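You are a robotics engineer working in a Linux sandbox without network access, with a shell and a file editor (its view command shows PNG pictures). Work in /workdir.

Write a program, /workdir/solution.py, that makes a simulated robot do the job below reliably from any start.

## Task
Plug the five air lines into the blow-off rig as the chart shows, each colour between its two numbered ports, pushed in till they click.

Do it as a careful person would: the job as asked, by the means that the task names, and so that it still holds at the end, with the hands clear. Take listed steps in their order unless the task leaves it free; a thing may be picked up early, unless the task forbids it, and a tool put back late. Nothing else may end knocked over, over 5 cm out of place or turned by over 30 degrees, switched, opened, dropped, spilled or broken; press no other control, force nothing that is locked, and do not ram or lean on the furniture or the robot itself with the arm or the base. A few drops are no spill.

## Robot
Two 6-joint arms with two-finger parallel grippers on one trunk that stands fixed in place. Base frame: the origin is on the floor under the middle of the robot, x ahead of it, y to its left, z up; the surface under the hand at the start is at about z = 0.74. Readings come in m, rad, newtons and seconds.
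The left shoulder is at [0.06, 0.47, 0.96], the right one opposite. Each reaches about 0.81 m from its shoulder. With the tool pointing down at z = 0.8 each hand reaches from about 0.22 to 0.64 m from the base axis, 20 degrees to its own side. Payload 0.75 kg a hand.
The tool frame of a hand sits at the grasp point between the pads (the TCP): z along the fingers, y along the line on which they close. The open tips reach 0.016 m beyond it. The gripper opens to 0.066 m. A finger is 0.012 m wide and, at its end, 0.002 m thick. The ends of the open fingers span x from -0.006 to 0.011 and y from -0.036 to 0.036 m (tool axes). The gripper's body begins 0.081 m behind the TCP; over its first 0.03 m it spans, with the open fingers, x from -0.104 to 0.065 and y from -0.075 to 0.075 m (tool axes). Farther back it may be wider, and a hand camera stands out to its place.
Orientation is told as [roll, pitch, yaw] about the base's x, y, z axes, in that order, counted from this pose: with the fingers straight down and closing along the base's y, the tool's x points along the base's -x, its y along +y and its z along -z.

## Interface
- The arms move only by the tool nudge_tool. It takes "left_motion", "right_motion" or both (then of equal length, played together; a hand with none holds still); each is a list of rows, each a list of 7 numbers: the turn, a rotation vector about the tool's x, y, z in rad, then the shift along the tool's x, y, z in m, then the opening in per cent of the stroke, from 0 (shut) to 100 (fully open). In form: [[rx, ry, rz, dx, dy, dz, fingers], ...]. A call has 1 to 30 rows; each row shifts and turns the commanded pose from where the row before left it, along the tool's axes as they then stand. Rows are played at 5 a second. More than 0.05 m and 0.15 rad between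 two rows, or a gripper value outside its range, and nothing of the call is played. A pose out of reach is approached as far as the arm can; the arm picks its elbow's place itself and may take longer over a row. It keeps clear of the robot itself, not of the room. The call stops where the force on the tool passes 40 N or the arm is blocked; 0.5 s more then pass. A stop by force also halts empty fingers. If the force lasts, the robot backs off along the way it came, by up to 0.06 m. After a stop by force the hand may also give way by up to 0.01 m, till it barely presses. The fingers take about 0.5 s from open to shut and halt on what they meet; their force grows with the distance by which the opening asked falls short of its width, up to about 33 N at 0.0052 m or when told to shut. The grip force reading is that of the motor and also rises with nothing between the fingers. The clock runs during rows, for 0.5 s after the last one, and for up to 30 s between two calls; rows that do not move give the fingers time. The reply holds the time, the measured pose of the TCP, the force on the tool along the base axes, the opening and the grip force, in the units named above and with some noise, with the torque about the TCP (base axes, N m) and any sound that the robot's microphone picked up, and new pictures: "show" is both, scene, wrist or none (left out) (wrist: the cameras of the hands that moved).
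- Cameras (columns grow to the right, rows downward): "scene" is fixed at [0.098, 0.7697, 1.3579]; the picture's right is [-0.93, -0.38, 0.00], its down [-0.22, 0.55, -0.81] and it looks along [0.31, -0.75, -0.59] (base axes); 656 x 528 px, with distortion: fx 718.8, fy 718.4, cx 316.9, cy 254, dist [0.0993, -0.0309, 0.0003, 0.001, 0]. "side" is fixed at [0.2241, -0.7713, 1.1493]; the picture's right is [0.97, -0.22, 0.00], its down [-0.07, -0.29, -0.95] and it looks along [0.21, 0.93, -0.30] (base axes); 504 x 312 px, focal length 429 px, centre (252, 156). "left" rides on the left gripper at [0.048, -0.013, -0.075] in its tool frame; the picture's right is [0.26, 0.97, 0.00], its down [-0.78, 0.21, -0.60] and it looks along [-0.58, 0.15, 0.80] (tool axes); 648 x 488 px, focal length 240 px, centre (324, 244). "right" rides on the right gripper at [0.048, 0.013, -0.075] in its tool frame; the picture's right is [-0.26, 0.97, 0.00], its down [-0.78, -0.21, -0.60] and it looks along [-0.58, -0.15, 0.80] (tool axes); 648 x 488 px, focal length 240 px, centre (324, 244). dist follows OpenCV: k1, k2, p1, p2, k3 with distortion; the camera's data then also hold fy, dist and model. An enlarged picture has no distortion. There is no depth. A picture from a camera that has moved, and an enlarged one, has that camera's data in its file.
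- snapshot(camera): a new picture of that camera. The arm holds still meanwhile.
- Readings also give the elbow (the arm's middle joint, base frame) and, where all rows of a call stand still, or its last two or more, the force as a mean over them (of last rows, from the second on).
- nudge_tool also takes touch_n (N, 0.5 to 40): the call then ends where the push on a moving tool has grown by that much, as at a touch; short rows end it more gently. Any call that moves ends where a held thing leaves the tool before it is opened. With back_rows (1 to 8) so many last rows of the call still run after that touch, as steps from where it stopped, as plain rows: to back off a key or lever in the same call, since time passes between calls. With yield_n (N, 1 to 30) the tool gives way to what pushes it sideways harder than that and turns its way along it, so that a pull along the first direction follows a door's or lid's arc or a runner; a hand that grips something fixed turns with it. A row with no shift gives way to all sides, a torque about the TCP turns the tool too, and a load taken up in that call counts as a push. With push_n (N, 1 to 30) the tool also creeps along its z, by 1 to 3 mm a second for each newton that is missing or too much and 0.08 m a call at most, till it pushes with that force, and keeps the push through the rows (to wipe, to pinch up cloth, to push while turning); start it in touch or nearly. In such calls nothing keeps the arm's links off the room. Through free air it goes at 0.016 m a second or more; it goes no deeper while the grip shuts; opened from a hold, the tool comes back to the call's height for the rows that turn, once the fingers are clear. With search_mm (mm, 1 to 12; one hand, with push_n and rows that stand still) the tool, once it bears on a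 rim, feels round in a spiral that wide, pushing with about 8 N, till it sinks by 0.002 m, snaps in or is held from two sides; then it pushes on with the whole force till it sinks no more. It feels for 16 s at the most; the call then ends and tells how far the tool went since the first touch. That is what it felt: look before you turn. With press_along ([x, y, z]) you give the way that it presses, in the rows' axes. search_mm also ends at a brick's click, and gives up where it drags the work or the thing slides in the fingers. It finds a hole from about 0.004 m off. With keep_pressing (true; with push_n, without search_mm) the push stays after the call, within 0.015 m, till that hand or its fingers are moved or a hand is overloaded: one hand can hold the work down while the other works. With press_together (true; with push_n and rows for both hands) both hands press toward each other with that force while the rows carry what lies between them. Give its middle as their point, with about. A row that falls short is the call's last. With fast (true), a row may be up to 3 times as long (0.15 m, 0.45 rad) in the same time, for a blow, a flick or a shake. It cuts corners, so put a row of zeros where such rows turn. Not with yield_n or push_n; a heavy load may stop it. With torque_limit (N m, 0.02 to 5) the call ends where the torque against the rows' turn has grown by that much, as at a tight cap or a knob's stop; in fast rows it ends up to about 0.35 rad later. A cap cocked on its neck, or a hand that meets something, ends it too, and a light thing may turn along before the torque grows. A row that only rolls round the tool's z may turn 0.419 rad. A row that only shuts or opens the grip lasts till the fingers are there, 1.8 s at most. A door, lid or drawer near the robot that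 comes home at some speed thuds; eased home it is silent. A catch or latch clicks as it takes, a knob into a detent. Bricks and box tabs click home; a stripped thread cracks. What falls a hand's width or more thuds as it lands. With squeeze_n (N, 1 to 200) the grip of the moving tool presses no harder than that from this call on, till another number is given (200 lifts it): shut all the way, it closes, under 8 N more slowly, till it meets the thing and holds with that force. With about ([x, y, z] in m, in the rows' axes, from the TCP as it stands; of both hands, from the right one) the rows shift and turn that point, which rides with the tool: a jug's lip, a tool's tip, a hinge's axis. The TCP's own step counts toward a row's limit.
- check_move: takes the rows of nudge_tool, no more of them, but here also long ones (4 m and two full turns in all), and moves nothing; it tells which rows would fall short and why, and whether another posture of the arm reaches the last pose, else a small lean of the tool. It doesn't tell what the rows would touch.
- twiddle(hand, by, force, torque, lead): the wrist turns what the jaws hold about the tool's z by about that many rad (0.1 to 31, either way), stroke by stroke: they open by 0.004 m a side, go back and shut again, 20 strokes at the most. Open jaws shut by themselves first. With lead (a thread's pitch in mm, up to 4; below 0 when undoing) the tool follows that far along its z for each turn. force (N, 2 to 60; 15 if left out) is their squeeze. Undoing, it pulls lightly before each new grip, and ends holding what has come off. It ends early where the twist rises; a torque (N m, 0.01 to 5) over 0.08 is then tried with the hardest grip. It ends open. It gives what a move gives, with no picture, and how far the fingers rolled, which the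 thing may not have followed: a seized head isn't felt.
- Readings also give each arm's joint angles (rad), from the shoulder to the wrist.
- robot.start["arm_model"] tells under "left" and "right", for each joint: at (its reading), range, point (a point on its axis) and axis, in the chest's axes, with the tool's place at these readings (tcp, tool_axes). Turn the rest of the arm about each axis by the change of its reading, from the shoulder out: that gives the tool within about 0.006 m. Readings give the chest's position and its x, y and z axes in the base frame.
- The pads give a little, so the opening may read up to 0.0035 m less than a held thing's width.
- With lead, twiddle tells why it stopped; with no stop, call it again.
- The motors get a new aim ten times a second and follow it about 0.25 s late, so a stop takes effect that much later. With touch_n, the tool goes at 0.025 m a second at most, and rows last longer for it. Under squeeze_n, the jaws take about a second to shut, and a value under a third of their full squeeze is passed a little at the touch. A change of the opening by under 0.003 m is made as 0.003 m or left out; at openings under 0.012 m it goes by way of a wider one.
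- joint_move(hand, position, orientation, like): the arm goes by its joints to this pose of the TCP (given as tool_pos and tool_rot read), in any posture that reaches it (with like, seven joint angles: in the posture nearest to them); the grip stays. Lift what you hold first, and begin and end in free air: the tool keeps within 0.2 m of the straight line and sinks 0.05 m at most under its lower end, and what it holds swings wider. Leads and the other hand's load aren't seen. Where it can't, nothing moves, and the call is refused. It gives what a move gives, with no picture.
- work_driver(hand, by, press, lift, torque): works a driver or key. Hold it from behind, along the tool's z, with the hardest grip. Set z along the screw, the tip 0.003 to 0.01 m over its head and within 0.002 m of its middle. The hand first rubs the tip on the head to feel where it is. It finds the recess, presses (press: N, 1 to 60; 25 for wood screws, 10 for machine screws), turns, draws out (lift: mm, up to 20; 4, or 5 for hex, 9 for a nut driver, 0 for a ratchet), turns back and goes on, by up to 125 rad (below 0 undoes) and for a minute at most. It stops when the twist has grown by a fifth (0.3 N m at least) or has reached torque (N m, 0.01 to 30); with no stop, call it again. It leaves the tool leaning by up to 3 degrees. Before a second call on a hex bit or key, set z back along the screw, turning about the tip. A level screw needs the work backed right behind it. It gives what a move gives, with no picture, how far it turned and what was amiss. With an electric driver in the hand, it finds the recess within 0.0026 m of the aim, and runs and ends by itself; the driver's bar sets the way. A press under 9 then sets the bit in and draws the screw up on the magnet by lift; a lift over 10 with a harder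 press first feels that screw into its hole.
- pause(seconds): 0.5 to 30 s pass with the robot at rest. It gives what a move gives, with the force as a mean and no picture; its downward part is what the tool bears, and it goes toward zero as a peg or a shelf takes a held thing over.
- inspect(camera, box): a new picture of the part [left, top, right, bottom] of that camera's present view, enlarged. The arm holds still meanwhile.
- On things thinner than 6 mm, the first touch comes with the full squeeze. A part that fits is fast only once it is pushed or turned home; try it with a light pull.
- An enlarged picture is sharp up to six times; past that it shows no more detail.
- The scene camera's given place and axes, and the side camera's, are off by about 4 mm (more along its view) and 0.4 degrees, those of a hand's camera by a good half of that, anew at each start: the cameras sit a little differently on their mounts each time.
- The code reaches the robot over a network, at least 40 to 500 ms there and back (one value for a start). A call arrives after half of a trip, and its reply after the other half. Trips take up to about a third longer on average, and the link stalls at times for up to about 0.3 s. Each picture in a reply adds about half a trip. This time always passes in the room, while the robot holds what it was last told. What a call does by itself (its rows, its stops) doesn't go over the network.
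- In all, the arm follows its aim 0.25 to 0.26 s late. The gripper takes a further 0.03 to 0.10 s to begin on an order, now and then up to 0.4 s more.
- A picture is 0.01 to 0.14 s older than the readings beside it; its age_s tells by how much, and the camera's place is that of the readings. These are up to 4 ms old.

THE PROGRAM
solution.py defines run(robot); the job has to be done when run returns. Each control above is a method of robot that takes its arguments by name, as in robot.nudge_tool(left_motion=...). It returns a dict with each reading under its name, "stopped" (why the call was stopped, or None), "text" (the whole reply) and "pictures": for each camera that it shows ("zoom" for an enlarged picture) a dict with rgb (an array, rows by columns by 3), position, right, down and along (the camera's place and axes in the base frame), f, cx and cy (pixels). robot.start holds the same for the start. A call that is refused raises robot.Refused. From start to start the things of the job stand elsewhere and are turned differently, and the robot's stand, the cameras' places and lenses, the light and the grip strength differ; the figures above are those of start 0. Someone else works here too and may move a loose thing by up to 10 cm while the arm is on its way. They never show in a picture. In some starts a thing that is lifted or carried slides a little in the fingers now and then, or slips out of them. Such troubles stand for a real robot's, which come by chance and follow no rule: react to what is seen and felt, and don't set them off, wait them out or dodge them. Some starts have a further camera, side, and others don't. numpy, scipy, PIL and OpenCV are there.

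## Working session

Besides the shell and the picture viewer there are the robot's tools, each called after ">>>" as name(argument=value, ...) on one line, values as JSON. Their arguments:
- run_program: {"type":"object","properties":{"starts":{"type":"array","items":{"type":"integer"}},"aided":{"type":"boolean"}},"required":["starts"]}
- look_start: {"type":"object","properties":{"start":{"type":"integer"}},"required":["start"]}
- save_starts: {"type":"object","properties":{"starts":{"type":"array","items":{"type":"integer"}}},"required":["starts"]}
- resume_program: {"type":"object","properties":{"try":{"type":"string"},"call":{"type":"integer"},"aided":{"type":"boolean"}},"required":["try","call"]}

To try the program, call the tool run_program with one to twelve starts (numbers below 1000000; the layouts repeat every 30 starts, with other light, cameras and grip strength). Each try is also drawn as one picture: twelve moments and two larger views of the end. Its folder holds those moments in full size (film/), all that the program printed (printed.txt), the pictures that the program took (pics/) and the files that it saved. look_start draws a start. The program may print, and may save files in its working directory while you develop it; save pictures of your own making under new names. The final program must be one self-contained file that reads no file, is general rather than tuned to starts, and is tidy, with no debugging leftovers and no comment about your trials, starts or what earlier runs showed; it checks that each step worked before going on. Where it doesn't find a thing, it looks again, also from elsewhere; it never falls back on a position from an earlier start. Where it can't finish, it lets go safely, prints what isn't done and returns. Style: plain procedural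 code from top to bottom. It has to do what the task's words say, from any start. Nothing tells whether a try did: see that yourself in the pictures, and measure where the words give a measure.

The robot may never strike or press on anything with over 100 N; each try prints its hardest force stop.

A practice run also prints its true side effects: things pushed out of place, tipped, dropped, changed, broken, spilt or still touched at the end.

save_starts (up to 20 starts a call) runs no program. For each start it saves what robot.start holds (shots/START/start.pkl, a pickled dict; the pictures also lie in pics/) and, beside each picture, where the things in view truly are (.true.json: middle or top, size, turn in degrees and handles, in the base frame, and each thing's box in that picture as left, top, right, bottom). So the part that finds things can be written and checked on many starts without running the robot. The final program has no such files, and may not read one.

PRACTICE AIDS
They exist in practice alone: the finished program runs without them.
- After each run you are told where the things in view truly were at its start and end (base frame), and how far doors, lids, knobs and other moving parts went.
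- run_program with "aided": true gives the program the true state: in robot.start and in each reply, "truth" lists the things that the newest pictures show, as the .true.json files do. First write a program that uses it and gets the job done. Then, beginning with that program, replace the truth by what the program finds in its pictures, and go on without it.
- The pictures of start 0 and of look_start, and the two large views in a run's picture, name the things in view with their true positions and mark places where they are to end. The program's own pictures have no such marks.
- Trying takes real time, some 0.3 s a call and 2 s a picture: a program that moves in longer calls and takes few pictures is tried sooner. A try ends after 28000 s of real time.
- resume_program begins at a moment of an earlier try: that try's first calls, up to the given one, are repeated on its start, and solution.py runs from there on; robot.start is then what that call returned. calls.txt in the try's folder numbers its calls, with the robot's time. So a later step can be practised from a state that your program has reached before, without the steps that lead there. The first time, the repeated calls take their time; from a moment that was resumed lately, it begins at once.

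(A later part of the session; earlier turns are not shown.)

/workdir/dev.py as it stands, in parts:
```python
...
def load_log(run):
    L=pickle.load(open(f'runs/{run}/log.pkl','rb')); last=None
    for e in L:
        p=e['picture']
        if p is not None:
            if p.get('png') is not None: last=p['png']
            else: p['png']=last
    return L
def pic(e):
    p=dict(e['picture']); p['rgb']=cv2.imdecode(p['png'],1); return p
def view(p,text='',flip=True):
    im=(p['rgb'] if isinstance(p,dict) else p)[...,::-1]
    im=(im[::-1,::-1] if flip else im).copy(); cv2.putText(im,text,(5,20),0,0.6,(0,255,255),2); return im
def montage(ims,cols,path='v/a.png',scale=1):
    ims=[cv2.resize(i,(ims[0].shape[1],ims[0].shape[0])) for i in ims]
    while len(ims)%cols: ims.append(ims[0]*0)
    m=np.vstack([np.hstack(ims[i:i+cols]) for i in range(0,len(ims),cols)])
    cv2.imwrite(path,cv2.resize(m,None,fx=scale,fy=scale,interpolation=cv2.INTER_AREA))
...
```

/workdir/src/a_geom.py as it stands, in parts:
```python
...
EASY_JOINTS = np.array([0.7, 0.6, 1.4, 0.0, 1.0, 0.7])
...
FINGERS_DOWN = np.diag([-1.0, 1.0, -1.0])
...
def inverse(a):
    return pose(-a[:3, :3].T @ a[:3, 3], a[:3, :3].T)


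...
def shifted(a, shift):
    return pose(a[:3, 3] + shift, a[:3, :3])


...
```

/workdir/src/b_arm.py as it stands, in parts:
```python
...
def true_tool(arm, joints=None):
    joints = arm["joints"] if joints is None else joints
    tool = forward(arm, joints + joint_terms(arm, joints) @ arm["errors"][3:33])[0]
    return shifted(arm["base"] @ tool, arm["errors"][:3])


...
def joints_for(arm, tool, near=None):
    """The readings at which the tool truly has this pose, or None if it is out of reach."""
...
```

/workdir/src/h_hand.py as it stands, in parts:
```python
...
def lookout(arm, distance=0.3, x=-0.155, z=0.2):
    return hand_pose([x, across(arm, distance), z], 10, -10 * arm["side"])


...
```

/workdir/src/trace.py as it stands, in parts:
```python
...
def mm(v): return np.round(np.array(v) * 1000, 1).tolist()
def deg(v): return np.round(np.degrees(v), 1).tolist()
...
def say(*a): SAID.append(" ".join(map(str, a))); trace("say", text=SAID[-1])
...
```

```bash
cd /workdir && cat > summ.py <<'EOF'
import sys,re
for r in sys.argv[1:]:
    t=open(f'/workdir/runs/{r}/say.txt').read(); print(r)
    outs=[]
    for b in t.split('\n== ')[1:]:
        L=b.split('\n'); h=L[0].split(); out='check' if h[0]=='check' else f'{h[0]}:{h[2]}{h[3][0]}{h[5]}'+('/'+h[6] if h[6]!='0' else '')+(' '+h[4].upper() if h[4]!='plug' else '')
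        prev=None; last=''
        for l in L[1:]:
            w=l.split()
            if not w: continue
            if w[0]=='port': out+=' P%s:%s/%s'%(w[1],w[2],w[3])
            elif w[0]=='feed': prev='f'+w[1][1:-1]
            elif w[0].startswith('push'):
                if 'snap' in l: out+=' +'+w[0][4:]
                last=w[0][4:]+'@'+w[1][1:-1]
            elif w[0]=='NOCLICK': out+=' NO('+last+')'; last=''
            elif w[0] in('STOP','NOENTRY'): out+=' '+w[0]
            elif w[0]=='TROUBLE': out+=' !'+' '.join(w[3:])[:34]
            elif w[0]=='look': out+=' L'
            elif w[0]=='back' and prev: out+=' '+prev; prev=None
        outs.append(out)
    print('   '+' | '.join(outs))
EOF
python3 summ.py 024_start6 024_start18 024_start5 024_start15 024_start21 024_start24
```

```text
024_start6
   0:1l20 f8.2 +21 | 1:5r20 LAY L | 2:6l30/22 f8.2 +18 L | 3:2l40 LAY !the plug sits badly in the hand L | 4:2l20 f8.5 +21 | 5:3r25 TUG | 6:3l30 f7.5 +18 L | 7:5l25 f7.8 +18 L | 8:4r20 LAY | 9:4l20 f8.6 +18 L | 10:8r25 f8.4 +15 | 11:9r25 f8.2 +15 | 12:7r20 f7.9 STOP NO(27@9.7) STOP NO(16@9.7) STOP NO(21@9.2) STOP NO(18@9.8) | 13:10r20 f8.3 +15 | check P1:0.52/12.3 P2:0.54/13.6 P3:0.48/13.4 P4:0.44/13.8 P5:0.55/13.9 P6:-0.01/13.3 P7:0.0/2.5 STOP +18 P8:0.49/13.8 P9:0.56/14.1 P10:0.42/13.9
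024_start18
   0:3l25 f8.1 +15 | 1:6l20 f8.2 +18 | 2:2l20 f8.1 +18 | 3:1r20/-22 LAY | 4:1l20 f8.6 +18 | 5:5r25 f7.6 +15 | 6:4r30 f8.5 +15 | 7:9r20 f7.7 +18 | 8:8r20 f7.8 +18 | 9:7r20 f8.3 +15 | 10:10r15 f8.4 STOP +27 | check P1:0.49/13.6 P2:0.51/13.5 P3:0.5/13.6 P4:0.51/14.6 P5:0.48/13.2 P6:-0.0/8.4 P7:0.0/3.0 STOP NO(24@13.9) STOP NO(24@13.9) STOP NO(21@13.9) STOP NO(27@13.9) P8:0.51/14.0 P9:0.56/13.9 P10:0.4/13.7
024_start5
   0:1l25/22 f5.8 +18 | 1:3l15 f8.3 +18 | 2:4l20 f8.5 +21 | 3:8l25 f8.6 +15 | 4:5l20 f9.0 +18 | 5:9l25 f7.1 +15 | 6:6l30 NOENTRY f7.7 NO(27@10.9) +16 | 7:2l30/22 f7.9 +18
024_start15
   0:1l15 f8.0 +18 L | 1:5l20/11 f7.9 +18 L | 2:6l20 f8.4 +18 L | 3:2l20 f8.1 +18 L | 4:3l15 f8.3 +18 L | 5:4l25 f7.9 +15 L | 6:8l30 f9.6 +18 L | 7:9l20 f7.8 STOP +18 L | 8:7r20 LAY | 9:7l15 !out of reach L | 10:7l15 !out of reach L | 11:7l20 !out of reach L | 12:7l20 !out of reach L | 13:7r25 TUG | 14:10r20 f9.0 +15 | 15:7l20/-11 !out of reach | 16:7l15/-11 f7.9 +21 | check P1:0.49/13.4 P2:0.51/14.0 P3:0.44/13.4 P4:0.49/13.1 P5:0.48/13.6 P6:0.52/13.3 P7:0.39/13.6 P8:0.47/14.0 P9:0.52/13.6 P10:0.43/13.3
024_start21
   0:6l20 f8.2 +15 | 1:2l20 f7.5 +18 | 2:10r20 f7.8 +24 L | 3:1l25 TUG | 4:1l20 f8.7 +18 | 5:3l20 f8.2 +18 | 6:5l25 f8.4 +18 | 7:4r20 LAY | 8:9r20 f7.6 +21 | 9:4l20 !the fingers missed the plug | 10:4l20 NOENTRY f7.8 +18 | 11:8r25 f8.2 +18 | 12:7r30 NOENTRY NOENTRY !the plug did not go into its port | 13:7r30 !the plug sits badly in the hand | 14:7r30 f7.6 +18 | check P1:0.51/13.6 P2:0.55/13.4 P3:0.49/13.7 P4:0.53/13.2 P5:0.55/12.9 P6:0.43/13.6 P7:0.38/13.9 P8:0.0/12.8 P9:-0.0/11.7 STOP NO(27@13.4) STOP NO(20@13.2) STOP NO(21@13.1) STOP NO(27@13.2) P10:0.44/13.3
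024_start24
   0:6l30 f8.2 +12 | 1:2l20 f8.5 +15 | 2:1l20 f8.1 +18 L L | 3:3l25 f8.1 STOP NO(18@9.1) STOP +24 | 4:5l25 f7.8 +18 | 5:4r20 LAY | 6:9r20 f8.4 +18 | 7:4r30 !the plug sits badly in the hand | 8:4l20 f7.5 +18 | 9:8r20 f7.7 +18 | 10:7r25 f7.9 +18 | 11:10r20 f8.8 +15 | check P1:0.44/13.7 P2:0.48/13.2 P3:0.45/13.3 P4:0.39/13.9 P5:0.55/13.0 P6:-0.0/8.6 P7:0.0/1.5 STOP STOP P8:0.57/13.4 P9:0.6/12.9 P10:0.49/13.5
```

```bash
cd /workdir && python3 - <<'EOF'
from dev import *
ims=[]
for r in ('024_start6','024_start18','024_start21'):
    for e in load_log(r):
        if e['tag']=='port' and e['port'] in ((8,9) if '21' in r else (6,7)):
            ims.append(view(pic(e),'%s P%d %s %.2f'%(r[4:],e['port'],e['arm']['hand'],e['score'])))
            print(r,e['port'],e['arm']['hand'],mm(true_tool(e['arm'])[:3,3]),mm(e['camera'][:3,3]))
montage(ims,3,scale=0.7)
EOF
awk '/^== 12 /,/^== 13 /' runs/024_start6/say.txt | cut -c1-190 | head -60
```

```text
024_start6 6 right [-86.5, -2.3, 119.2] [-150.5, 3.1, 183.6]
024_start6 7 right [-86.5, -2.3, 119.2] [-150.5, 3.1, 183.6]
024_start18 6 right [-87.1, -2.9, 118.6] [-150.8, 4.6, 185.3]
024_start18 7 right [-87.1, -2.9, 118.6] [-150.8, 4.6, 185.3]
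024_start21 8 right [-87.7, -116.2, 124.0] [-150.7, -111.8, 188.5]
024_start21 9 right [-87.7, -116.2, 124.0] [-150.7, -111.8, 188.5]
== 12 black 7 right plug 20 0 [-95.5, -229.2, -33.0] -24  cost 0.2 t 956.9 call 559
 lying [([-20.2, -43.7, 0.4], [-1.3, 0.9, -1.4]), ([-0.2, 0.4, -0.2], [-0.7, 0.2, -0.5])]
 over [1.2, 0.8, 17.4]
 at grasp [0.8, 0.3, -0.3] [0.3, -0.0, -0.2] [2.6, 4.1, 4.4]
 width 0.015 33.3
 held 0.45 [-1.6, -0.0, 0.5] [1.0, -0.9, -1.2] [] tip [-89.2, -231.7, 22.8] [-23.4, 0.9]
 roll 22 0.16 [0.76, 0.79, 1.35, 0.04, 0.56, 0.82]
 held 0.45 [0.2, 0.1, -0.3] [0.1, 0.5, 0.3] [(25, 0.67, [0.3, 0.2, 0.3])] tip [-21.2, -3.2, -1.5] [-0.3, -0.7]
 held 0.43 [-0.0, -0.0, 0.0] [0.1, 0.1, 0.1] [(20, 0.56, [0.1, -0.1, -0.1])] tip [-10.6, -0.4, -0.6] [-0.4, -0.6]
 held 0.32 [-0.1, -0.1, 0.1] [0.2, -0.5, -0.1] [(15, 0.45, [0.0, 0.0, -0.1])] tip [-2.8, -0.8, -0.6] [-0.6, -0.1]
   start [-2.8, -0.8, -0.6] [-0.6, -0.1] [-14.6, -12.7, 3.0] [0.16, -0.28, 0.0] [1.0, 3.7, -5.6, 9.0, 2.9, -9.0]  []
   in [0.8, -0.1, -0.1] [-0.6, -0.1] [-16.03, -12.97, 2.75] [0.2, -0.31, 0.0] [0.9, 4.8, -8.0, 6.3, 5.7, -6.7]  []
   in [3.2, 0.0, -0.6] [-0.6, -0.3] [-17.84, -15.11, 4.0] [0.16, -0.36, -0.04] [0.5, 3.9, -6.6, 4.5, 1.2, -7.1]  []
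   feed [4.4, -0.1, -0.6] [-0.4, -0.5] [-15.19, -10.39, 2.33] [-0.17, 0.16, 0.13] [-4.8, -2.0, -2.5, -3.7, -8.4, 0.9]  []
   feed [5.3, -0.0, -0.7] [-0.5, -0.5] [-18.53, -12.04, 1.0] [0.15, 0.05, 0.03] [-11.3, -5.5, -5.7, -8.2, -7.9, 0.4]  []
   feed [5.7, 0.1, -0.7] [-0.5, -0.5] [-21.72, -11.14, -0.39] [0.13, 0.06, 0.07] [-18.7, -8.8, -8.9, -11.1, -9.4, -0.2]  []
   feed [6.2, -0.1, -0.6] [-0.4, -0.5] [-22.15, -9.37, -0.56] [0.04, 0.23, 0.11] [-26.5, -12.9, -9.1, -10.1, -15.1, -1.4]  []
   feed [7.9, -0.4, 0.1] [-0.5, -0.2] [-20.27, -6.53, -0.97] [-0.32, 0.64, 0.16] [-32.5, -15.1, -13.2, -10.5, -12.5, -3.3]  []
   back [-8.3, -2.6, 5.4] [-0.4, 0.0] [-12.9, -12.8, 3.8] [-0.36, 0.16, -0.11] [1.0, 12.0, -5.6, 5.0, -6.6, -5.7]  []
   near [0.9, -0.1, -0.6] [-0.3, 0.3] [-13.8, -14.7, 3.6] [0.17, -0.15, 0.06] [1.6, 10.9, -6.5, 5.9, 2.7, -5.4]  []
   push3 [7.4, -0.3, -0.2] [-0.1, 0.1] [-17.63, -13.45, 2.37] [0.26, -0.24, 0.13] [-10.9, 5.4, 0.1, -6.7, -10.7, -0.0]  []
   push6 [7.6, -0.2, -0.2] [-0.2, 0.0] [-17.56, -8.72, 3.6] [-0.29, 0.16, 0.04] [-18.8, 5.6, -7.2, -13.0, -9.1, -3.1]  []
   push9 [9.2, 0.3, 1.2] [-0.1, 0.2] [-25.98, -16.2, 2.43] [0.37, -0.03, 0.07] [-26.2, 4.5, -7.9, -17.0, -10.8, -1.0]  []
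   push12 [9.7, 0.0, 0.8] [-0.1, 0.3] [-25.23, -11.45, 4.4] [-0.04, 0.18, 0.05] [-36.7, 7.0, -10.0, -17.5, -13.3, -5.7]  []
   push15 [10.5, 0.4, -0.5] [-0.0, 0.1] [-35.22, -16.97, 5.42] [0.17, -0.19, 0.27] [-44.9, 3.7, -4.2, -27.7, -22.2, 0.7]  []
   push18 [10.6, 0.6, -0.6] [-0.0, 0.1] [-31.28, -8.23, 5.41] [0.08, 0.34, 0.07] [-55.8, 1.9, -9.9, -32.1, -19.5, -3.4]  []
   push21 [10.6, 0.8, -0.9] [0.1, 0.1] [-28.22, -1.46, 5.02] [-0.27, 0.53, -0.08] [-67.3, -1.9, -11.1, -38.6, -22.8, -2.5]  []
   push24 [10.8, 0.7, -0.8] [-0.0, 0.2] [-31.98, -1.38, 4.04] [-0.07, 0.59, 0.03] [-80.0, -5.6, -14.5, -40.0, -22.4, -10.6]  []
  STOP nudge_tool stopped in row 3 (right hand): the force on the tool passed its limit at 40 N (the readings are from after the stop); the commanded pose is now the me
   push27 [9.7, 1.7, -0.7] [0.5, 0.3] [-39.21, -8.68, 2.29] [0.11, 0.04, -0.02] [0.0, 0.0, 0.0, 0.0, 0.0, 0.0] stopped in row 3 (right hand): the force on the tool passed its limit  []
NOCLICK 7
   back [-10.6, -3.4, 5.0] [-0.4, -0.2] [-12.8, -13.0, 4.5] [-0.38, 0.16, -0.09] [-1.1, 12.0, -10.0, 5.5, -8.1, -7.7]  []
   near [0.2, 0.0, -0.5] [-0.2, 0.2] [-15.0, -14.8, 2.7] [0.27, -0.24, 0.12] [-3.4, 10.6, -8.6, 9.0, 1.9, -9.0]  []
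   push4 [9.4, -1.8, -0.1] [-0.1, 0.1] [-17.52, -14.74, 3.42] [0.2, -0.16, 0.2] [-9.3, 5.4, -0.8, -4.6, -11.2, 3.2]  []
   push8 [9.7, -0.2, 0.0] [-0.1, 0.0] [-19.32, -12.95, 3.46] [0.08, 0.05, 0.05] [-16.9, 4.4, -8.0, -12.1, -12.2, 2.6]  []
   push12 [10.2, 0.6, -0.6] [-0.1, -0.1] [-30.16, -19.05, 3.84] [0.22, -0.22, 0.11] [-28.2, 1.7, -11.0, -22.6, -13.6, 3.9]  []
  STOP nudge_tool stopped in row 3 (right hand): the force on the tool passed its limit at 40 N (the readings are from after the stop); the commanded pose is now the me
   push16 [9.7, 0.9, -0.7] [-0.1, -0.1] [-35.18, -19.0, 4.2] [0.1, -0.04, 0.05] [0.0, 0.0, 0.0, 0.0, 0.0, 0.0] stopped in row 3 (right hand): the force on the tool passed its limit  []
NOCLICK 7
   back [-9.6, -0.7, 5.9] [-0.2, 0.1] [-12.3, -13.5, 2.9] [-0.1, 0.03, -0.01] [-2.7, 12.0, -5.6, 5.6, -5.7, -5.9]  []
   near [0.5, -0.8, -0.7] [-0.0, 0.3] [-14.6, -13.1, 2.6] [0.03, -0.08, 0.02] [-3.8, 12.0, -10.0, 7.1, -0.2, -6.3]  []
   push7 [9.8, -0.1, 0.4] [0.3, 0.3] [-23.03, -15.72, 3.28] [0.23, -0.21, 0.12] [-20.7, 7.8, -9.9, -15.7, -5.0, 6.5]  []
   push14 [10.1, 0.5, -0.7] [0.3, 0.1] [-33.13, -17.2, 4.57] [0.21, -0.2, 0.17] [-42.4, 4.6, -13.7, -28.8, -13.8, 5.8]  []
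  STOP nudge_tool stopped in row 2 (right hand): the force on the tool passed its limit at 40 N (the readings are from after the stop); the commanded pose is now the me
   push21 [9.2, 1.1, -0.5] [0.3, -0.1] [-2.7, -3.0, 0.7] [0.03, 0.06, -0.02] [0.0, 0.0, 0.0, 0.0, 0.0, 0.0] stopped in row 2 (right hand): the force on the tool passed its limit  []
NOCLICK 7
   back [-9.8, -2.0, 6.1] [0.0, 0.1] [-11.9, -13.1, 4.1] [-0.32, 0.22, -0.1] [0.3, 12.0, -10.0, 1.9, 4.8, 0.4]  []
   near [1.3, -0.2, -0.1] [0.1, 0.4] [-14.4, -14.5, 3.0] [0.14, -0.13, 0.05] [0.6, 10.5, -9.2, 3.1, 6.0, 0.5]  []
   push9 [9.9, -1.1, -0.0] [0.2, 0.2] [-24.3, -15.09, 3.23] [0.25, -0.14, 0.15] [-25.2, 2.5, -4.5, -18.6, -10.7, 5.1]  []
  STOP nudge_tool stopped in row 3 (right hand): the force on the tool passed its limit at 40 N (the readings are from after the stop); the commanded pose is now the me
   push18 [9.8, -0.0, -0.5] [0.3, 0.1] [-35.76, -17.84, 4.45] [0.09, 0.01, -0.03] [0.0, 0.0, 0.0, 0.0, 0.0, 0.0] stopped in row 3 (right hand): the force on the tool passed its limit  []
NOCLICK 7
 {10: [-115.2, -270.5, -65]}
== 13 black 10 right plug 20 0 [-115.2, -270.5, -32.6] -65  cost 0.0 t 1075.5 call 658
```

View /workdir/v/a.png

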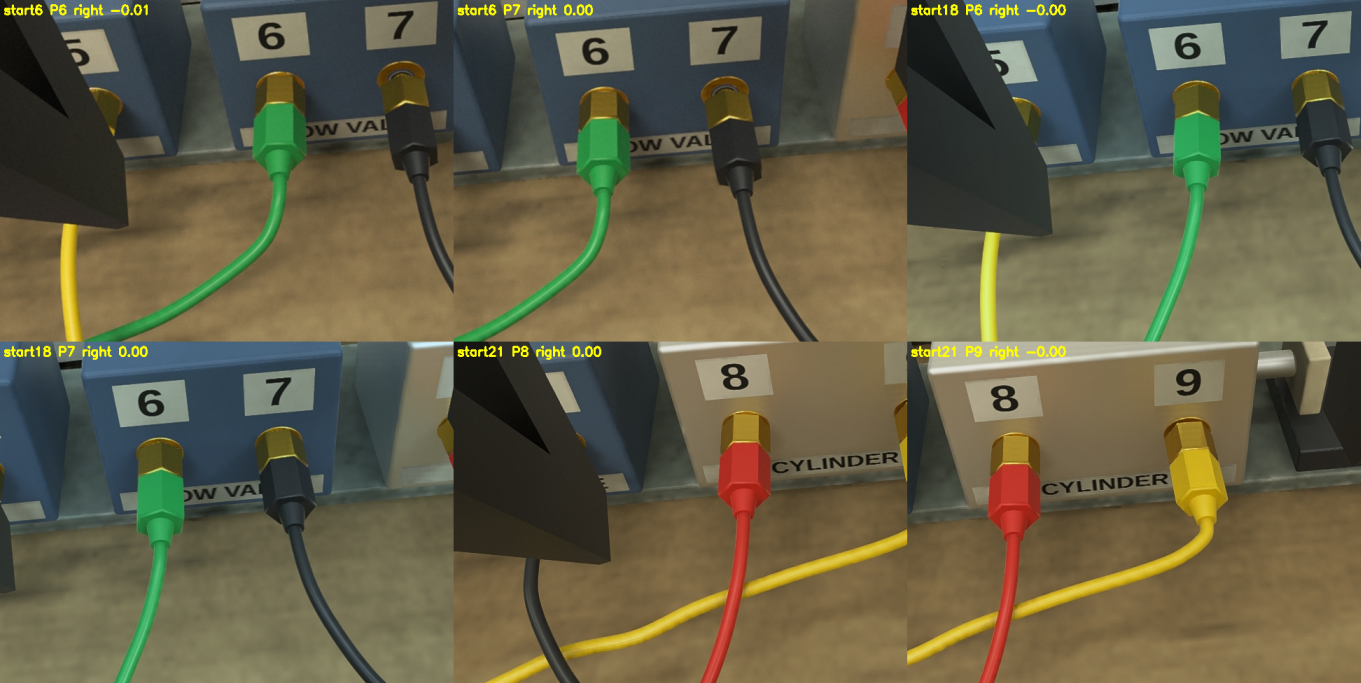

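```bash
cd /workdir && python3 - <<'EOF'
from dev import *
for r in ('024_start18','024_start21'):
    L=load_log(r); k=[i for i,e in enumerate(L) if e['tag']=='say' and e['text']=='== check'][0]
    n=0
    for e in L[k:]:
        if e['tag']=='rig':
            print(r,e['arm']['hand'],int(e['count']),round(e['share'],2),round(e['surprise'],1),mm(e['change'][:3]),deg(e['change'][3:]),np.round(e['arm']['joints'],2)); n+=1
        if e['tag']=='port': print('   port',e['port'],round(e['score'],2))
        if n>9: break
    print([ (e['arm']['hand'],e['arm']['range'].T.round(2).tolist()) for e in L if e['tag']=='rig'][-1])
EOF
grep -n "out of reach" -B8 runs/024_start15/say.txt | cut -c1-170 | head -40; tail -5 runs/024_start5/say.txt | cut -c1-200
```

```text
024_start18 left 61 0.53 2.0 [-0.2, -0.7, 0.4] [-0.1, 0.1, -0.1] [ 0.79  0.33  1.69 -0.09  0.98  0.69]
   port 1 0.49
024_start18 left 76 0.53 1.8 [0.5, -0.6, -0.1] [-0.1, 0.0, 0.0] [ 0.79  0.33  1.69 -0.09  0.98  0.69]
   port 2 0.51
024_start18 left 69 0.53 0.3 [-0.0, -0.2, 0.0] [-0.0, 0.0, 0.1] [ 0.95  0.63  1.17 -0.1   1.2   0.83]
   port 3 0.5
024_start18 left 96 0.57 0.5 [0.2, -0.2, -0.1] [0.0, -0.0, 0.0] [ 0.95  0.63  1.17 -0.1   1.2   0.83]
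   port 4 0.51
024_start18 left 68 0.58 0.6 [0.2, -0.2, -0.1] [0.0, -0.0, -0.0] [ 0.95  0.63  1.17 -0.1   1.2   0.83]
   port 5 0.48
024_start18 right 4 0.03 0.4 [-0.1, 0.4, 0.1] [0.1, -0.0, 0.0] [ 0.87  0.51  1.39 -0.12  1.12  0.88]
   port 6 -0.0
024_start18 right 4 0.03 0.5 [-0.2, 0.4, 0.1] [0.1, 0.0, 0.0] [ 0.87  0.51  1.39 -0.12  1.12  0.88]
   port 7 0.0
024_start18 right 37 0.64 0.1 [-0.1, 0.1, 0.1] [0.0, 0.0, 0.0] [ 0.94  0.76  1.36 -0.4   0.84  1.29]
024_start18 right 35 0.6 0.1 [0.1, -0.0, -0.1] [0.0, -0.0, 0.0] [ 0.93  0.75  1.36 -0.39  0.84  1.28]
024_start18 right 34 0.65 0.1 [-0.0, 0.1, -0.1] [0.0, -0.0, 0.0] [ 0.93  0.75  1.37 -0.39  0.84  1.29]
('right', [[-3.05, -1.82, 0.03, -3.05, -1.83, -3.05], [3.05, 1.22, 3.11, 3.05, 2.2, 3.05]])
024_start21 left 60 0.52 0.5 [-0.2, -0.2, -0.0] [-0.0, 0.1, -0.0] [ 0.54  0.25  1.8  -0.1   0.9   0.35]
   port 1 0.51
024_start21 left 81 0.55 0.6 [0.3, -0.2, -0.2] [-0.0, -0.0, 0.0] [ 0.54  0.25  1.8  -0.1   0.9   0.35]
   port 2 0.55
024_start21 left 78 0.57 0.3 [0.1, -0.1, 0.1] [-0.1, -0.0, 0.1] [ 0.75  0.47  1.46 -0.14  1.04  0.57]
   port 3 0.49
024_start21 left 99 0.58 0.2 [-0.0, -0.0, 0.2] [-0.0, 0.0, -0.0] [ 0.75  0.47  1.46 -0.14  1.04  0.57]
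   port 4 0.53
024_start21 left 72 0.59 0.4 [0.1, -0.1, 0.1] [-0.0, -0.0, -0.0] [ 0.75  0.47  1.46 -0.14  1.04  0.57]
   port 5 0.55
024_start21 left 82 0.66 0.2 [0.2, 0.1, 0.2] [0.0, -0.0, -0.0] [ 0.91  0.83  0.81 -0.15  1.35  0.7 ]
   port 6 0.43
024_start21 left 84 0.66 0.2 [0.2, -0.0, 0.0] [-0.0, 0.0, 0.0] [ 0.91  0.83  0.81 -0.15  1.35  0.7 ]
   port 7 0.38
024_start21 right 3 0.03 0.1 [-0.1, -0.0, -0.1] [-0.0, 0.0, 0.0] [ 0.79  0.6   1.22 -0.14  1.2   0.68]
   port 8 0.0
024_start21 right 4 0.03 0.1 [-0.1, 0.1, -0.0] [0.0, 0.0, 0.0] [ 0.79  0.6   1.22 -0.14  1.2   0.68]
   port 9 -0.0
024_start21 right 24 0.41 0.3 [-0.2, -0.0, 0.2] [-0.0, 0.0, -0.0] [ 0.83  0.79  1.34 -0.26  0.66  1.03]
('right', [[-3.05, -1.82, 0.03, -3.05, -1.83, -3.05], [3.05, 1.22, 3.11, 3.05, 2.2, 3.05]])
222- width 0.0148 33.0
223- held 0.49 [-1.7, -0.1, -0.1] [0.2, 1.8, -0.2] [] tip [-43.4, -255.1, 21.6] [1.1, 0.8]
224- {7: [-149.5, -94.3, 57], 10: [-29.7, -301.9, -9]}
225-== 9 black 7 left plug 15 0 [-149.5, -94.3, -33.3] 57  cost 0.6 t 767.6 call 500
226- lying [([0.0, -0.5, -0.6], [0.3, -1.6, -1.3])]
227- over [3.1, 5.8, 12.0]
228- at grasp [-0.2, -0.3, -0.6] [-0.2, -0.6, 0.2] [3.3, -3.3, 3.9]
229- width 0.0144 33.1
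230:TROUBLE 9 7 out of reach
231-look again [('black', np.float64(0.63))]
232- {7: [-142.5, -80.2, 63], 10: [-28.5, -302.0, -8]}
233-== 10 black 7 left plug 15 0 [-142.5, -80.2, -33.0] 63  cost 0.6 t 849.0 call 523
234- lying [([-0.4, -0.3, -0.4], [1.2, -0.2, -0.2])]
235- over [2.3, 4.5, 12.3]
236- at grasp [0.2, 0.3, -1.5] [-0.2, -0.6, 0.0] [13.7, -22.5, 6.6]
237- width 0.0148 33.0
238:TROUBLE 10 7 out of reach
239-look again [('black', np.float64(0.6)), ('black', np.float64(0.18))]
240- {7: [-139.6, -69.5, 64], 10: [-28.1, -302.0, -8]}
241-== 11 black 7 left plug 20 0 [-139.6, -69.5, -32.3] 64  cost 0.5 t 888.9 call 547
242- lying [([-0.1, -0.9, -1.6], [2.4, 0.7, 1.0])]
243- over [5.2, 7.2, 12.7]
244- at grasp [0.2, -0.4, -0.8] [0.4, -0.1, 0.5] [-10.7, 20.4, 5.3]
245- width 0.0148 33.3
246:TROUBLE 11 7 out of reach
247-look again [('black', np.float64(0.62))]
248- {7: [-138.0, -71.7, 64], 10: [-27.8, -302.1, -8]}
249-== 12 black 7 left plug 20 0 [-138.0, -71.7, -32.6] 64  cost 0.5 t 927.7 call 570
250:TROUBLE 12 7 out of reach
--
281-   push12 [10.1, 0.4, -0.7] [0.2, -0.2] [-26.36, -10.67, 2.47] [0.12, -0.01, 0.12] [-31.1, -2.0, -8.1, -21.8, -19.0, 13.4]  []
282-   push15 [14.2, -2.1, 1.1] [-0.1, 0.2] [-24.33, -7.19, 2.83] [-0.21, 0.51, -0.15] [-33.3, -4.8, -9.2, -17.9, -17.5, 6.7]  ['heard: snap']
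283- {7: [-131.6, -99.3, 54]}
284-== 15 black 7 left plug 20 -11 [-131.6, -99.3, -33.0] 54  cost 0.9 t 950.0 call 653
285- lying [([-0.6, -0.9, 0.4], [1.6, -1.8, -0.2])]
286- over [0.1, 2.4, 14.6]
287- at grasp [0.5, 0.3, -0.5] [0.6, -0.2, 0.3] [2.1, -4.0, 3.7]
288- width 0.0148 32.7
289:TROUBLE 15 7 out of reach
   push6 [8.0, -0.4, -0.2] [-0.8, -0.4] [-16.85, 0.48, 5.9] [0.15, 0.02, 0.21] [-5.8, 1.6, -5.9, 38.9, 11.0, -26.8]  []
   push9 [8.4, -0.6, -1.4] [-0.7, -0.3] [-19.24, 2.36, 8.04] [-0.15, 0.23, -0.33] [-12.4, -3.8, -11.3, 28.0, 8.4, -12.5]  []
   push12 [8.6, -0.4, -1.8] [-0.5, -0.6] [-22.75, -0.54, 4.42] [0.09, 0.1, 0.1] [-17.8, -10.6, -15.3, 30.8, 8.9, -16.4]  []
   push15 [10.4, 0.3, -0.8] [-0.4, -0.5] [-21.54, -0.89, 2.61] [0.23, 0.14, -0.06] [-20.7, -17.9, -17.7, 27.2, 8.3, -7.7]  []
   push18 [14.8, 1.9, 1.6] [0.2, -0.3] [-21.75, -0.33, 1.78] [0.05, 0.16, -0.25] [-17.2, -22.2, -13.7, 28.7, 11.9, -12.9]  ['heard: snap']
```

```bash
cd /workdir && python3 - <<'EOF'
from dev import *
L=load_log('024_start5')
S_=[e for e in L if e['tag']=='send']
for e in S_[-5:]: print(e['arm']['hand'],e['arm']['joints'],e['arm']['aim'],e['stopped'])
a=[e for e in L if e['tag']=='rig'][-1]['arm']; a['joints']=S_[-1]['arm']['joints']
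here=true_tool(a); print(mm(here[:3,3]), Rotation.from_matrix(here[:3,:3]@FINGERS_DOWN).as_euler('yxz',degrees=True), mm(inverse(a['base'])[:3,3]))
tool=lookout(a,0.06)
way = [shifted(end, [min(-0.04 - end[0, 3], 0), 0, max(0.05 - end[2, 3], 0)]) for end in (here, tool)] + [tool]
j=a['joints']
for w in way:
    print(mm(w[:3,3]), joints_for(a,w,j), joints_for(a,w,EASY_JOINTS))
    jj=joints_for(a,w,j); j=j if jj is None else jj
EOF
awk '/^== 7 /,0' runs/024_start5/say.txt | cut -c1-190 | head -30
```

```text
left [ 0.0858  0.4227  2.2092 -1.6714 -0.4616  1.9735] [ 0.0652  0.4049  2.1914 -1.6442 -0.4533  1.9658] None
left [ 0.0811  0.4233  2.1987 -1.6752 -0.4643  1.9869] [ 0.0639  0.4011  2.1849 -1.6465 -0.4524  1.974 ] None
left [ 0.0818  0.4219  2.1999 -1.6772 -0.4677  1.9909] [ 0.0811  0.4138  2.2007 -1.6752 -0.4663  1.9869] None
left [ 0.081   0.4226  2.1967 -1.6992 -0.4723  2.0073] [ 0.0811  0.4138  2.2007 -1.6902 -0.4663  1.9983] None
left [ 0.0384  0.2326  2.2247 -1.9759 -0.5408  2.2895] [ 0.0329  0.2126  2.2293 -1.9835 -0.5384  2.2917] None
[-45.0, 251.0, 69.0] [-21.7554 -33.1784  -0.2091] [496.0, 108.0, 779.3]
[-45.0, 251.0, 69.0] [ 0.0384  0.2326  2.2247 -1.9759 -0.5408  2.2895] [ 0.0386  0.2326  2.2251  1.1742  0.5859 -0.8655]
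[-155.0, -48.0, 200.0] None [ 1.0313  0.4171  1.2619 -0.1599  1.3736  0.8828]
[-155.0, -48.0, 200.0] None [ 1.0313  0.4171  1.2619 -0.1599  1.3736  0.8828]
== 7 green 2 left plug 30 22 [-25.6, 236.4, -32.3] 2  cost 1.2 t 753.4 call 429
 lying [([-0.3, 0.4, -1.1], [-0.7, 0.6, 2.0])]
 over [0.6, -0.4, 18.3]
 at grasp [0.6, 0.1, 0.2] [0.0, 0.2, -0.1] [-6.9, 3.4, 5.3]
 width 0.0146 33.1
 held 0.41 [-2.7, 0.1, 2.0] [-3.1, 1.0, 3.4] [] tip [-42.4, 237.5, 23.8] [23.7, 1.4]
 roll -32 0.52 [0.13, 0.37, 2.36, -1.18, -0.43, 1.54]
 held 0.37 [-0.1, 0.0, 0.2] [-0.1, 0.0, -0.1] [(73, 0.56, [0.2, 0.2, -0.2])] tip [-22.8, -2.1, 1.1] [0.2, -0.1]
 held 0.37 [0.1, -0.0, -0.1] [0.2, -0.1, -0.4] [(58, 0.49, [-0.2, 0.0, 0.2])] tip [-9.7, 0.6, -0.1] [0.4, -0.0]
 held 0.38 [-0.1, 0.0, 0.1] [0.1, -0.2, -0.1] [(51, 0.49, [-0.1, -0.0, -0.1])] tip [-3.5, -0.5, 0.1] [0.5, 0.1]
   start [-3.5, -0.5, 0.1] [0.5, 0.1] [-10.4, 0.8, 4.2] [-0.2, -0.1, -0.03] [-6.2, 8.6, -6.5, -7.6, 5.4, 7.0]  []
   in [0.6, -1.3, -0.7] [0.4, -0.0] [-10.55, 0.44, 4.5] [-0.23, -0.03, -0.05] [-8.2, 6.5, -5.2, -5.4, 5.6, 4.2]  []
   in [3.5, -0.6, 0.1] [0.2, -0.0] [-10.33, 0.74, 4.75] [-0.29, -0.06, -0.07] [-7.9, 8.0, -6.2, -1.9, 6.5, 2.6]  []
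   feed [4.4, 0.0, -0.5] [0.2, -0.2] [-11.44, -0.93, 5.27] [0.23, 0.11, -0.08] [-12.0, 5.8, -5.7, 11.3, 3.2, -8.1]  []
   feed [5.8, 0.2, -0.5] [0.2, -0.1] [-12.9, -2.11, 5.62] [0.36, 0.15, -0.08] [-12.4, 0.1, -6.8, 8.3, 6.2, 0.8]  []
   feed [6.5, 0.2, -0.7] [0.0, -0.4] [-15.71, -1.9, 3.85] [0.07, 0.12, 0.04] [-11.4, -4.3, -5.4, 31.5, 8.2, -17.3]  []
   feed [7.9, 0.4, 0.3] [0.3, -0.2] [-13.69, -1.25, 1.41] [-0.13, 0.08, -0.04] [-13.9, -6.6, -9.2, 21.0, 6.1, -7.1]  []
   back [-9.5, 0.3, 1.6] [0.1, 0.2] [-10.1, 0.6, 3.9] [0.1, 0.0, 0.13] [-0.0, 3.8, -6.2, -9.0, -0.1, 9.0]  []
   near [1.3, -0.5, 0.2] [-0.4, 0.2] [-8.9, -0.3, 5.1] [0.26, -0.04, 0.17] [-6.6, 8.1, -5.6, 0.1, -2.6, -1.2]  []
   push3 [7.8, -0.1, 0.3] [-0.5, -0.1] [-11.74, 0.68, 5.04] [-0.12, 0.11, -0.23] [-3.1, 3.2, -6.0, 14.7, 7.5, -10.0]  []
   push6 [8.0, -0.4, -0.2] [-0.8, -0.4] [-16.85, 0.48, 5.9] [0.15, 0.02, 0.21] [-5.8, 1.6, -5.9, 38.9, 11.0, -26.8]  []
   push9 [8.4, -0.6, -1.4] [-0.7, -0.3] [-19.24, 2.36, 8.04] [-0.15, 0.23, -0.33] [-12.4, -3.8, -11.3, 28.0, 8.4, -12.5]  []
   push12 [8.6, -0.4, -1.8] [-0.5, -0.6] [-22.75, -0.54, 4.42] [0.09, 0.1, 0.1] [-17.8, -10.6, -15.3, 30.8, 8.9, -16.4]  []
   push15 [10.4, 0.3, -0.8] [-0.4, -0.5] [-21.54, -0.89, 2.61] [0.23, 0.14, -0.06] [-20.7, -17.9, -17.7, 27.2, 8.3, -7.7]  []
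   push18 [14.8, 1.9, 1.6] [0.2, -0.3] [-21.75, -0.33, 1.78] [0.05, 0.16, -0.25] [-17.2, -22.2, -13.7, 28.7, 11.9, -12.9]  ['heard: snap']
```

```bash
cd /workdir && f(){ awk "/^== $2 /,/^== $3 /" runs/024_start$1/say.txt | grep -v "held\|lying\|over\|grasp\|width\|start\|   in " | cut -c1-135; }; f 24 3 4; f 18 10 check | head -22; f 15 7 8 | tail -14; awk '/^== check/,0' runs/024_start6/say.txt | grep "push\|near\|STOP" | cut -c1-135
```

```text
== 3 blue 3 left plug 25 0 [-26.5, 98.3, -32.1] 4  cost 0.2 t 326.4 call 191
 roll 0 0.0 [0.74, 0.7, 1.48, -0.42, 0.72, 1.1]
   feed [5.2, 0.5, -0.5] [0.7, 0.7] [-18.15, 14.84, 3.2] [-0.23, -0.07, 0.01] [-2.5, 4.6, -5.2, -8.6, -5.3, 0.2]  []
   feed [8.1, 0.7, -0.3] [0.5, 0.8] [-15.05, 10.35, 1.5] [0.12, 0.27, 0.15] [-3.9, -2.6, 0.2, -11.6, -9.8, 7.1]  []
   back [-9.5, 1.1, 5.1] [0.1, -0.0] [-12.8, 11.2, 3.2] [0.29, 0.09, 0.06] [0.0, 12.0, -7.3, -2.1, -1.5, 1.6]  []
   near [1.6, -0.3, -0.6] [0.1, 0.2] [-13.5, 11.5, 2.5] [-0.06, -0.16, -0.08] [-0.3, 10.3, -7.0, -2.3, 4.6, 1.3]  []
   push3 [7.2, 0.1, -0.1] [0.0, -0.0] [-15.33, 9.33, 3.18] [0.14, 0.03, 0.02] [-7.6, 10.2, -7.3, -11.9, -5.2, 6.4]  []
   push6 [7.7, 0.1, -0.2] [0.1, -0.0] [-22.29, 13.27, 3.48] [-0.4, -0.07, -0.01] [-14.5, 8.6, -10.8, -16.7, -7.2, 4.1]  []
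   push9 [8.0, -0.1, -0.4] [0.0, -0.1] [-24.65, 11.35, 3.34] [0.05, 0.05, -0.04] [-21.7, 6.1, -13.2, -22.4, -10.8, 4.0]  []
   push12 [8.9, -0.6, 0.2] [-0.1, 0.1] [-28.6, 12.94, 3.72] [-0.21, 0.19, 0.03] [-30.5, 3.7, -16.1, -22.4, -11.3, 1.6]  []
   push15 [9.4, -0.6, -0.1] [-0.1, 0.0] [-34.92, 13.61, 3.51] [-0.31, -0.14, -0.16] [-39.4, 1.5, -15.3, -30.9, -16.0, 1.6]  []
  STOP nudge_tool stopped in row 3 (left hand): the force on the tool passed its limit at 40 N (the readings are from after the stop); 
   push18 [9.1, -0.3, -0.1] [-0.1, -0.0] [-36.06, 11.95, 3.11] [-0.12, -0.1, -0.05] [0.0, 0.0, 0.0, 0.0, 0.0, 0.0] stopped in row 3 (le
NOCLICK 3
   back [-12.0, 2.2, 4.9] [0.3, 0.1] [-11.1, 9.1, 4.2] [0.14, 0.22, 0.18] [-3.5, 12.0, -10.0, 7.9, 2.7, -9.0]  []
   near [1.2, -0.2, 0.8] [0.1, 0.3] [-14.5, 11.7, 3.2] [-0.19, -0.18, -0.14] [-4.6, 9.8, -7.2, 7.3, 3.1, -6.4]  []
   push4 [9.1, 0.5, 0.3] [0.4, 0.1] [-17.33, 12.16, 3.76] [-0.34, -0.06, -0.06] [-8.4, 7.2, -4.7, -10.4, -6.9, 1.3]  []
   push8 [9.2, -0.1, -0.2] [0.2, 0.0] [-21.26, 10.41, 5.08] [0.15, 0.24, 0.08] [-17.6, 6.1, -9.5, -16.2, -11.5, 3.4]  []
   push12 [9.6, -1.5, -1.9] [-0.0, -0.3] [-31.57, 14.84, 4.3] [-0.23, -0.14, -0.13] [-27.7, -2.3, -5.6, -32.0, -18.4, 11.7]  []
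   push16 [9.9, -1.6, -2.2] [-0.1, -0.4] [-30.71, 7.93, 1.48] [-0.27, -0.18, -0.17] [-43.5, -12.1, -6.1, -40.8, -21.9, 8.0]  []
   push20 [10.2, -1.0, -2.3] [-0.3, -0.4] [-31.61, 3.6, -0.47] [-0.54, 0.02, -0.14] [-57.6, -20.0, -12.2, -49.9, -20.0, 8.1]  []
  STOP nudge_tool stopped in row 3 (left hand): the force on the tool passed its limit at 40 N (the readings are from after the stop); 
   push24 [13.6, 0.3, 1.3] [-0.8, -0.1] [-36.51, 7.15, -1.53] [-0.14, 0.02, 0.01] [0.0, 0.0, 0.0, 0.0, 0.0, 0.0] stopped in row 3 (left
 {5: [-117.1, 23.5, 7], 9: [-110.9, -23.4, 7], 4: [-118.1, -90.8, 23], 8: [-99.6, -137.1, 22], 7: [-35.5, -247.9, -36], 10: [-63.1, -28
== 4 yellow 5 left plug 25 0 [-117.1, 23.5, -32.6] 7  cost 0.4 t 407.7 call 257
== 10 black 10 right plug 15 0 [-81.2, -243.6, -32.9] -48  cost 0.2 t 774.1 call 512
 roll 0 0.04 [0.3, 0.36, 2.11, -0.13, 0.45, 0.52]
   feed [4.0, -0.3, -0.2] [-0.1, -0.7] [-12.6, -1.47, 3.59] [-0.14, 0.33, 0.04] [-6.7, 2.9, -6.1, -10.8, -6.4, 8.5]  []
   feed [5.0, -0.1, -0.2] [-0.1, -0.7] [-14.23, -1.79, 3.1] [-0.13, 0.43, -0.02] [-5.8, 0.4, -8.6, -19.3, -7.8, 14.9]  []
   feed [7.2, -0.2, 0.3] [0.1, -0.3] [-14.91, -1.83, 1.35] [-0.08, 0.57, -0.05] [-7.0, -2.6, -9.9, -13.8, -6.7, 14.4]  []
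   feed [8.4, -0.3, 0.2] [0.1, -0.3] [-20.55, -3.26, 0.86] [0.13, -0.28, 0.1] [-8.5, -5.0, -9.7, -10.8, -12.5, 9.5]  []
   back [-11.0, 2.0, 0.6] [0.1, -0.4] [-9.6, 1.6, 6.2] [-0.39, -0.01, -0.11] [-6.3, 4.9, -3.3, 4.6, 0.2, -9.0]  []
   near [1.1, 0.1, -0.3] [0.3, -0.3] [-10.4, 1.6, 6.3] [-0.31, -0.04, -0.24] [-4.2, 2.9, -4.6, -3.8, -2.6, 4.9]  []
   push3 [7.3, 0.3, -0.4] [-0.2, -0.4] [-11.84, -1.1, 5.4] [-0.01, 0.05, 0.06] [-4.3, 1.8, -10.7, -3.4, -3.8, 3.9]  []
   push6 [7.7, 0.4, -0.5] [-0.1, -0.6] [-14.52, -0.52, 4.48] [0.06, 0.15, 0.05] [-8.1, -0.9, -12.4, 12.7, -4.4, -6.8]  []
   push9 [8.1, 0.5, -0.1] [0.1, -0.7] [-20.37, -0.48, 5.75] [0.28, 0.19, 0.4] [-10.3, -4.0, -14.7, 23.9, -9.3, -10.9]  []
   push12 [9.5, 0.1, 0.6] [-0.2, -0.5] [-22.21, -1.56, 6.56] [0.41, 0.23, 0.3] [-14.0, -5.6, -20.5, 10.5, -9.9, 1.7]  []
   push15 [10.0, -0.2, 0.1] [-0.1, -0.6] [-27.51, 0.43, 7.75] [0.01, 0.17, 0.21] [-15.4, -6.3, -22.7, 22.9, -12.1, -3.5]  []
   push18 [10.9, -0.1, -1.0] [0.0, -0.6] [-32.51, -0.91, 9.02] [0.02, 0.27, 0.04] [-17.0, -11.5, -24.5, 26.3, -12.4, 1.5]  []
   push21 [10.8, -0.3, -1.4] [-0.2, -1.0] [-33.52, -0.33, 5.54] [0.25, 0.27, 0.11] [-18.7, -16.4, -28.8, 33.9, -13.1, -7.3]  []
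   push24 [11.1, -0.0, -1.2] [-0.1, -0.9] [-36.59, -0.51, 5.75] [-0.21, 0.29, -0.11] [-19.7, -22.8, -34.6, 30.6, -13.4, 5.6]  []
  STOP nudge_tool stopped in row 3 (right hand): the force on the tool passed its limit at 40 N (the readings are from after the stop);
   push27 [14.1, -0.9, 0.5] [-0.2, -0.6] [-39.01, 0.22, 4.59] [-0.32, -0.01, -0.25] [0.0, 0.0, 0.0, 0.0, 0.0, 0.0] stopped in row 3 (ri
== check
 port 1 0.49 13.6
 port 2 0.51 13.5
 port 3 0.5 13.6
   feed [5.2, 0.0, -0.1] [-0.6, -0.4] [-13.37, 4.6, 2.62] [0.23, 0.34, -0.19] [-26.1, -2.1, -1.2, 1.9, -18.2, -5.9]  []
   feed [7.8, 1.0, 0.7] [-0.5, -0.3] [-22.94, 11.8, 2.68] [-0.06, 0.2, -0.15] [-31.5, -3.7, -0.8, 1.3, -20.6, -6.9]  []
   back [-6.6, 0.5, 10.5] [-0.0, 0.4] [-15.0, 17.0, 3.5] [-0.14, -0.13, -0.04] [2.9, 12.0, -6.7, -2.9, 1.6, 7.1]  []
   near [1.4, -0.7, 0.6] [-0.0, 0.5] [-15.5, 17.6, 3.2] [-0.19, -0.19, -0.04] [1.4, 10.6, -3.0, 0.1, -1.2, 3.1]  []
   push3 [7.9, -0.5, 0.9] [0.1, 0.3] [-14.18, 12.03, 4.09] [0.28, 0.39, 0.06] [-10.1, 4.5, 0.9, -0.7, -11.3, 0.4]  []
   push6 [8.3, -0.1, -0.4] [-0.0, 0.3] [-17.2, 10.9, 4.28] [0.25, 0.13, -0.05] [-21.2, 5.7, -2.2, -6.9, -10.5, 3.6]  []
   push9 [8.9, 0.0, -0.3] [-0.2, 0.2] [-25.97, 17.93, 4.01] [-0.26, -0.01, -0.12] [-31.1, 2.3, -0.5, -15.1, -18.9, 9.3]  []
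   push12 [10.4, 0.5, 0.1] [0.2, 0.1] [-25.18, 13.05, 3.52] [-0.06, 0.32, -0.11] [-40.1, -0.5, 0.1, -19.1, -22.8, 2.6]  []
   push15 [13.0, 0.8, 1.3] [-0.0, 0.4] [-25.39, 10.52, 3.58] [0.31, 0.4, -0.09] [-45.9, 0.4, -4.1, -23.8, -19.9, 9.9]  []
  STOP nudge_tool stopped in row 3 (left hand): the force on the tool passed its limit at 40 N (the readings are from after the stop); 
   push18 [14.2, -0.1, 0.6] [-0.0, 0.2] [-33.71, 18.04, 4.44] [-0.18, -0.24, -0.05] [0.0, 0.0, 0.0, 0.0, 0.0, 0.0] stopped in row 3 (le
look again []
 {7: [-25.6, -255.4, -1], 10: [-25.2, -303.3, 0]}
== 8 black 7 right lay 20 0 [-25.6, -255.4, -33.0] -1 to [-150.0, -96.0, 36] cost 1.0 t 779.8 call 476
   near [1.0, 0.3, -1.4] [-0.0, -0.0] [-10.8, 6.7, 4.8] [0.17, 0.08, 0.04] [-4.1, 8.3, -5.1, -1.4, -2.4, -0.5]  []
   push3 [9.2, 1.7, 0.3] [0.2, 0.1] [-9.9, 6.46, 2.78] [-0.27, -0.13, -0.08] [-6.4, 3.7, -2.2, -5.4, -4.9, 1.1]  []
   push6 [12.5, 0.6, 2.9] [0.2, 0.4] [-9.74, 6.02, 2.77] [0.02, -0.03, 0.0] [-3.6, 4.9, -1.4, -10.9, -7.6, 6.7]  []
   push9 [13.5, 1.1, 1.2] [0.1, 0.4] [-10.65, 4.7, 5.14] [0.16, 0.29, 0.1] [-6.5, 9.1, -2.4, -10.3, -12.8, 6.9]  []
   push12 [13.8, 0.5, -2.1] [0.2, 0.2] [-12.67, 4.77, 4.81] [0.11, 0.2, 0.04] [-9.3, 4.4, -5.1, -10.8, -13.1, 1.6]  []
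   push15 [13.9, 0.2, -1.8] [0.1, 0.2] [-17.8, 7.27, 2.0] [0.28, 0.23, 0.06] [-13.8, -2.7, -11.6, -11.6, -13.3, 0.4]  []
   push18 [14.7, -0.1, -1.3] [-0.2, 0.2] [-21.92, 7.57, 0.09] [-0.16, -0.11, -0.16] [-17.5, -9.2, -15.3, -18.2, -14.6, 6.9]  []
   push21 [14.9, 0.2, -1.0] [0.0, 0.1] [-25.5, 7.96, -0.84] [-0.18, -0.03, -0.19] [-23.4, -14.0, -18.6, -22.9, -19.1, 2.2]  []
   push24 [15.0, 0.5, -1.0] [0.2, -0.1] [-23.22, 3.62, -0.73] [0.23, 0.52, 0.13] [-28.2, -17.7, -23.3, -27.4, -22.5, -1.2]  []
   push27 [15.4, 0.4, -1.0] [0.0, -0.1] [-33.74, 8.66, -1.77] [-0.19, 0.17, -0.16] [-31.4, -21.4, -29.8, -30.7, -21.7, 0.7]  []
   near [0.1, 1.1, -0.1] [0.7, 0.2] [-15.5, -15.2, 2.8] [0.29, -0.25, 0.03] [-8.0, -1.6, 2.8, 8.7, 1.6, -8.7]  []
   push3 [10.1, -1.8, 0.6] [0.6, 0.1] [-11.46, -10.1, 3.5] [-0.31, 0.25, 0.01] [-9.6, -3.9, 1.9, -7.8, -3.3, 4.6]  []
   push6 [14.0, -1.9, 1.9] [0.4, 0.3] [-18.89, -16.17, 2.96] [0.26, -0.27, 0.04] [-9.6, -4.1, 1.8, -10.8, -4.1, 5.2]  []
   push9 [14.1, -0.5, -0.3] [0.4, 0.2] [-21.89, -18.61, 4.44] [0.35, -0.16, 0.06] [-15.8, -3.8, 3.3, -8.4, -12.6, 0.4]  []
   push12 [14.2, -0.2, -0.3] [0.4, 0.3] [-20.1, -12.12, 4.32] [-0.2, 0.4, 0.01] [-25.1, -4.2, -4.3, -8.1, -11.0, -3.8]  []
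   push15 [14.5, 0.9, -0.5] [0.7, 0.2] [-29.89, -18.86, 3.43] [0.2, -0.24, 0.07] [-34.0, -8.5, -2.5, -18.6, -18.0, 6.5]  []
   push18 [14.6, 0.8, -0.7] [0.6, 0.0] [-32.04, -17.32, 3.4] [0.3, -0.08, 0.11] [-46.8, -11.8, -3.1, -23.6, -21.3, 2.1]  []
   push21 [14.7, 0.7, -0.7] [0.7, 0.1] [-34.56, -15.95, 2.9] [0.36, -0.08, 0.11] [-59.8, -15.2, -5.1, -25.5, -23.7, -0.5]  []
  STOP nudge_tool stopped in row 3 (right hand): the force on the tool passed its limit at 40 N (the readings are from after the stop);
   push24 [14.0, 1.2, -0.5] [1.1, 0.1] [-35.3, -11.57, 3.74] [0.18, -0.03, -0.02] [0.0, 0.0, 0.0, 0.0, 0.0, 0.0] stopped in row 3 (righ
   near [1.6, -0.9, -0.7] [0.1, 0.5] [-14.1, -13.2, 3.3] [0.11, -0.1, 0.01] [-2.9, 10.4, -6.4, 7.3, 3.0, -3.8]  []
   push3 [9.2, -2.1, -0.1] [-0.1, 0.3] [-15.73, -13.53, 3.05] [0.18, -0.21, 0.14] [-6.4, 11.4, -6.3, -9.6, -4.0, 4.9]  []
   push6 [9.5, -0.9, -0.6] [-0.0, 0.1] [-21.24, -17.4, 3.75] [0.27, -0.19, 0.19] [-10.5, 7.3, -6.9, -12.0, -14.2, 5.1]  []
   push9 [9.5, -0.5, -0.6] [-0.1, 0.2] [-18.29, -11.47, 4.06] [-0.26, 0.43, -0.05] [-18.5, 5.8, -15.3, -10.9, -13.4, -3.0]  []
   push12 [9.9, 0.3, -0.8] [-0.0, 0.1] [-26.77, -16.11, 3.17] [0.0, 0.19, -0.04] [-25.9, 1.6, -16.8, -19.3, -16.6, 0.5]  []
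   push15 [10.5, 1.2, -0.2] [-0.0, 0.2] [-33.13, -19.75, 2.49] [0.25, -0.05, 0.05] [-37.3, -3.3, -16.1, -21.9, -19.4, -3.8]  []
   push18 [14.5, -0.2, 1.7] [0.2, 0.5] [-28.96, -12.49, 1.01] [-0.04, 0.01, 0.11] [-43.7, -5.5, -11.5, -30.8, -20.1, 6.3]  ['heard: sna
```

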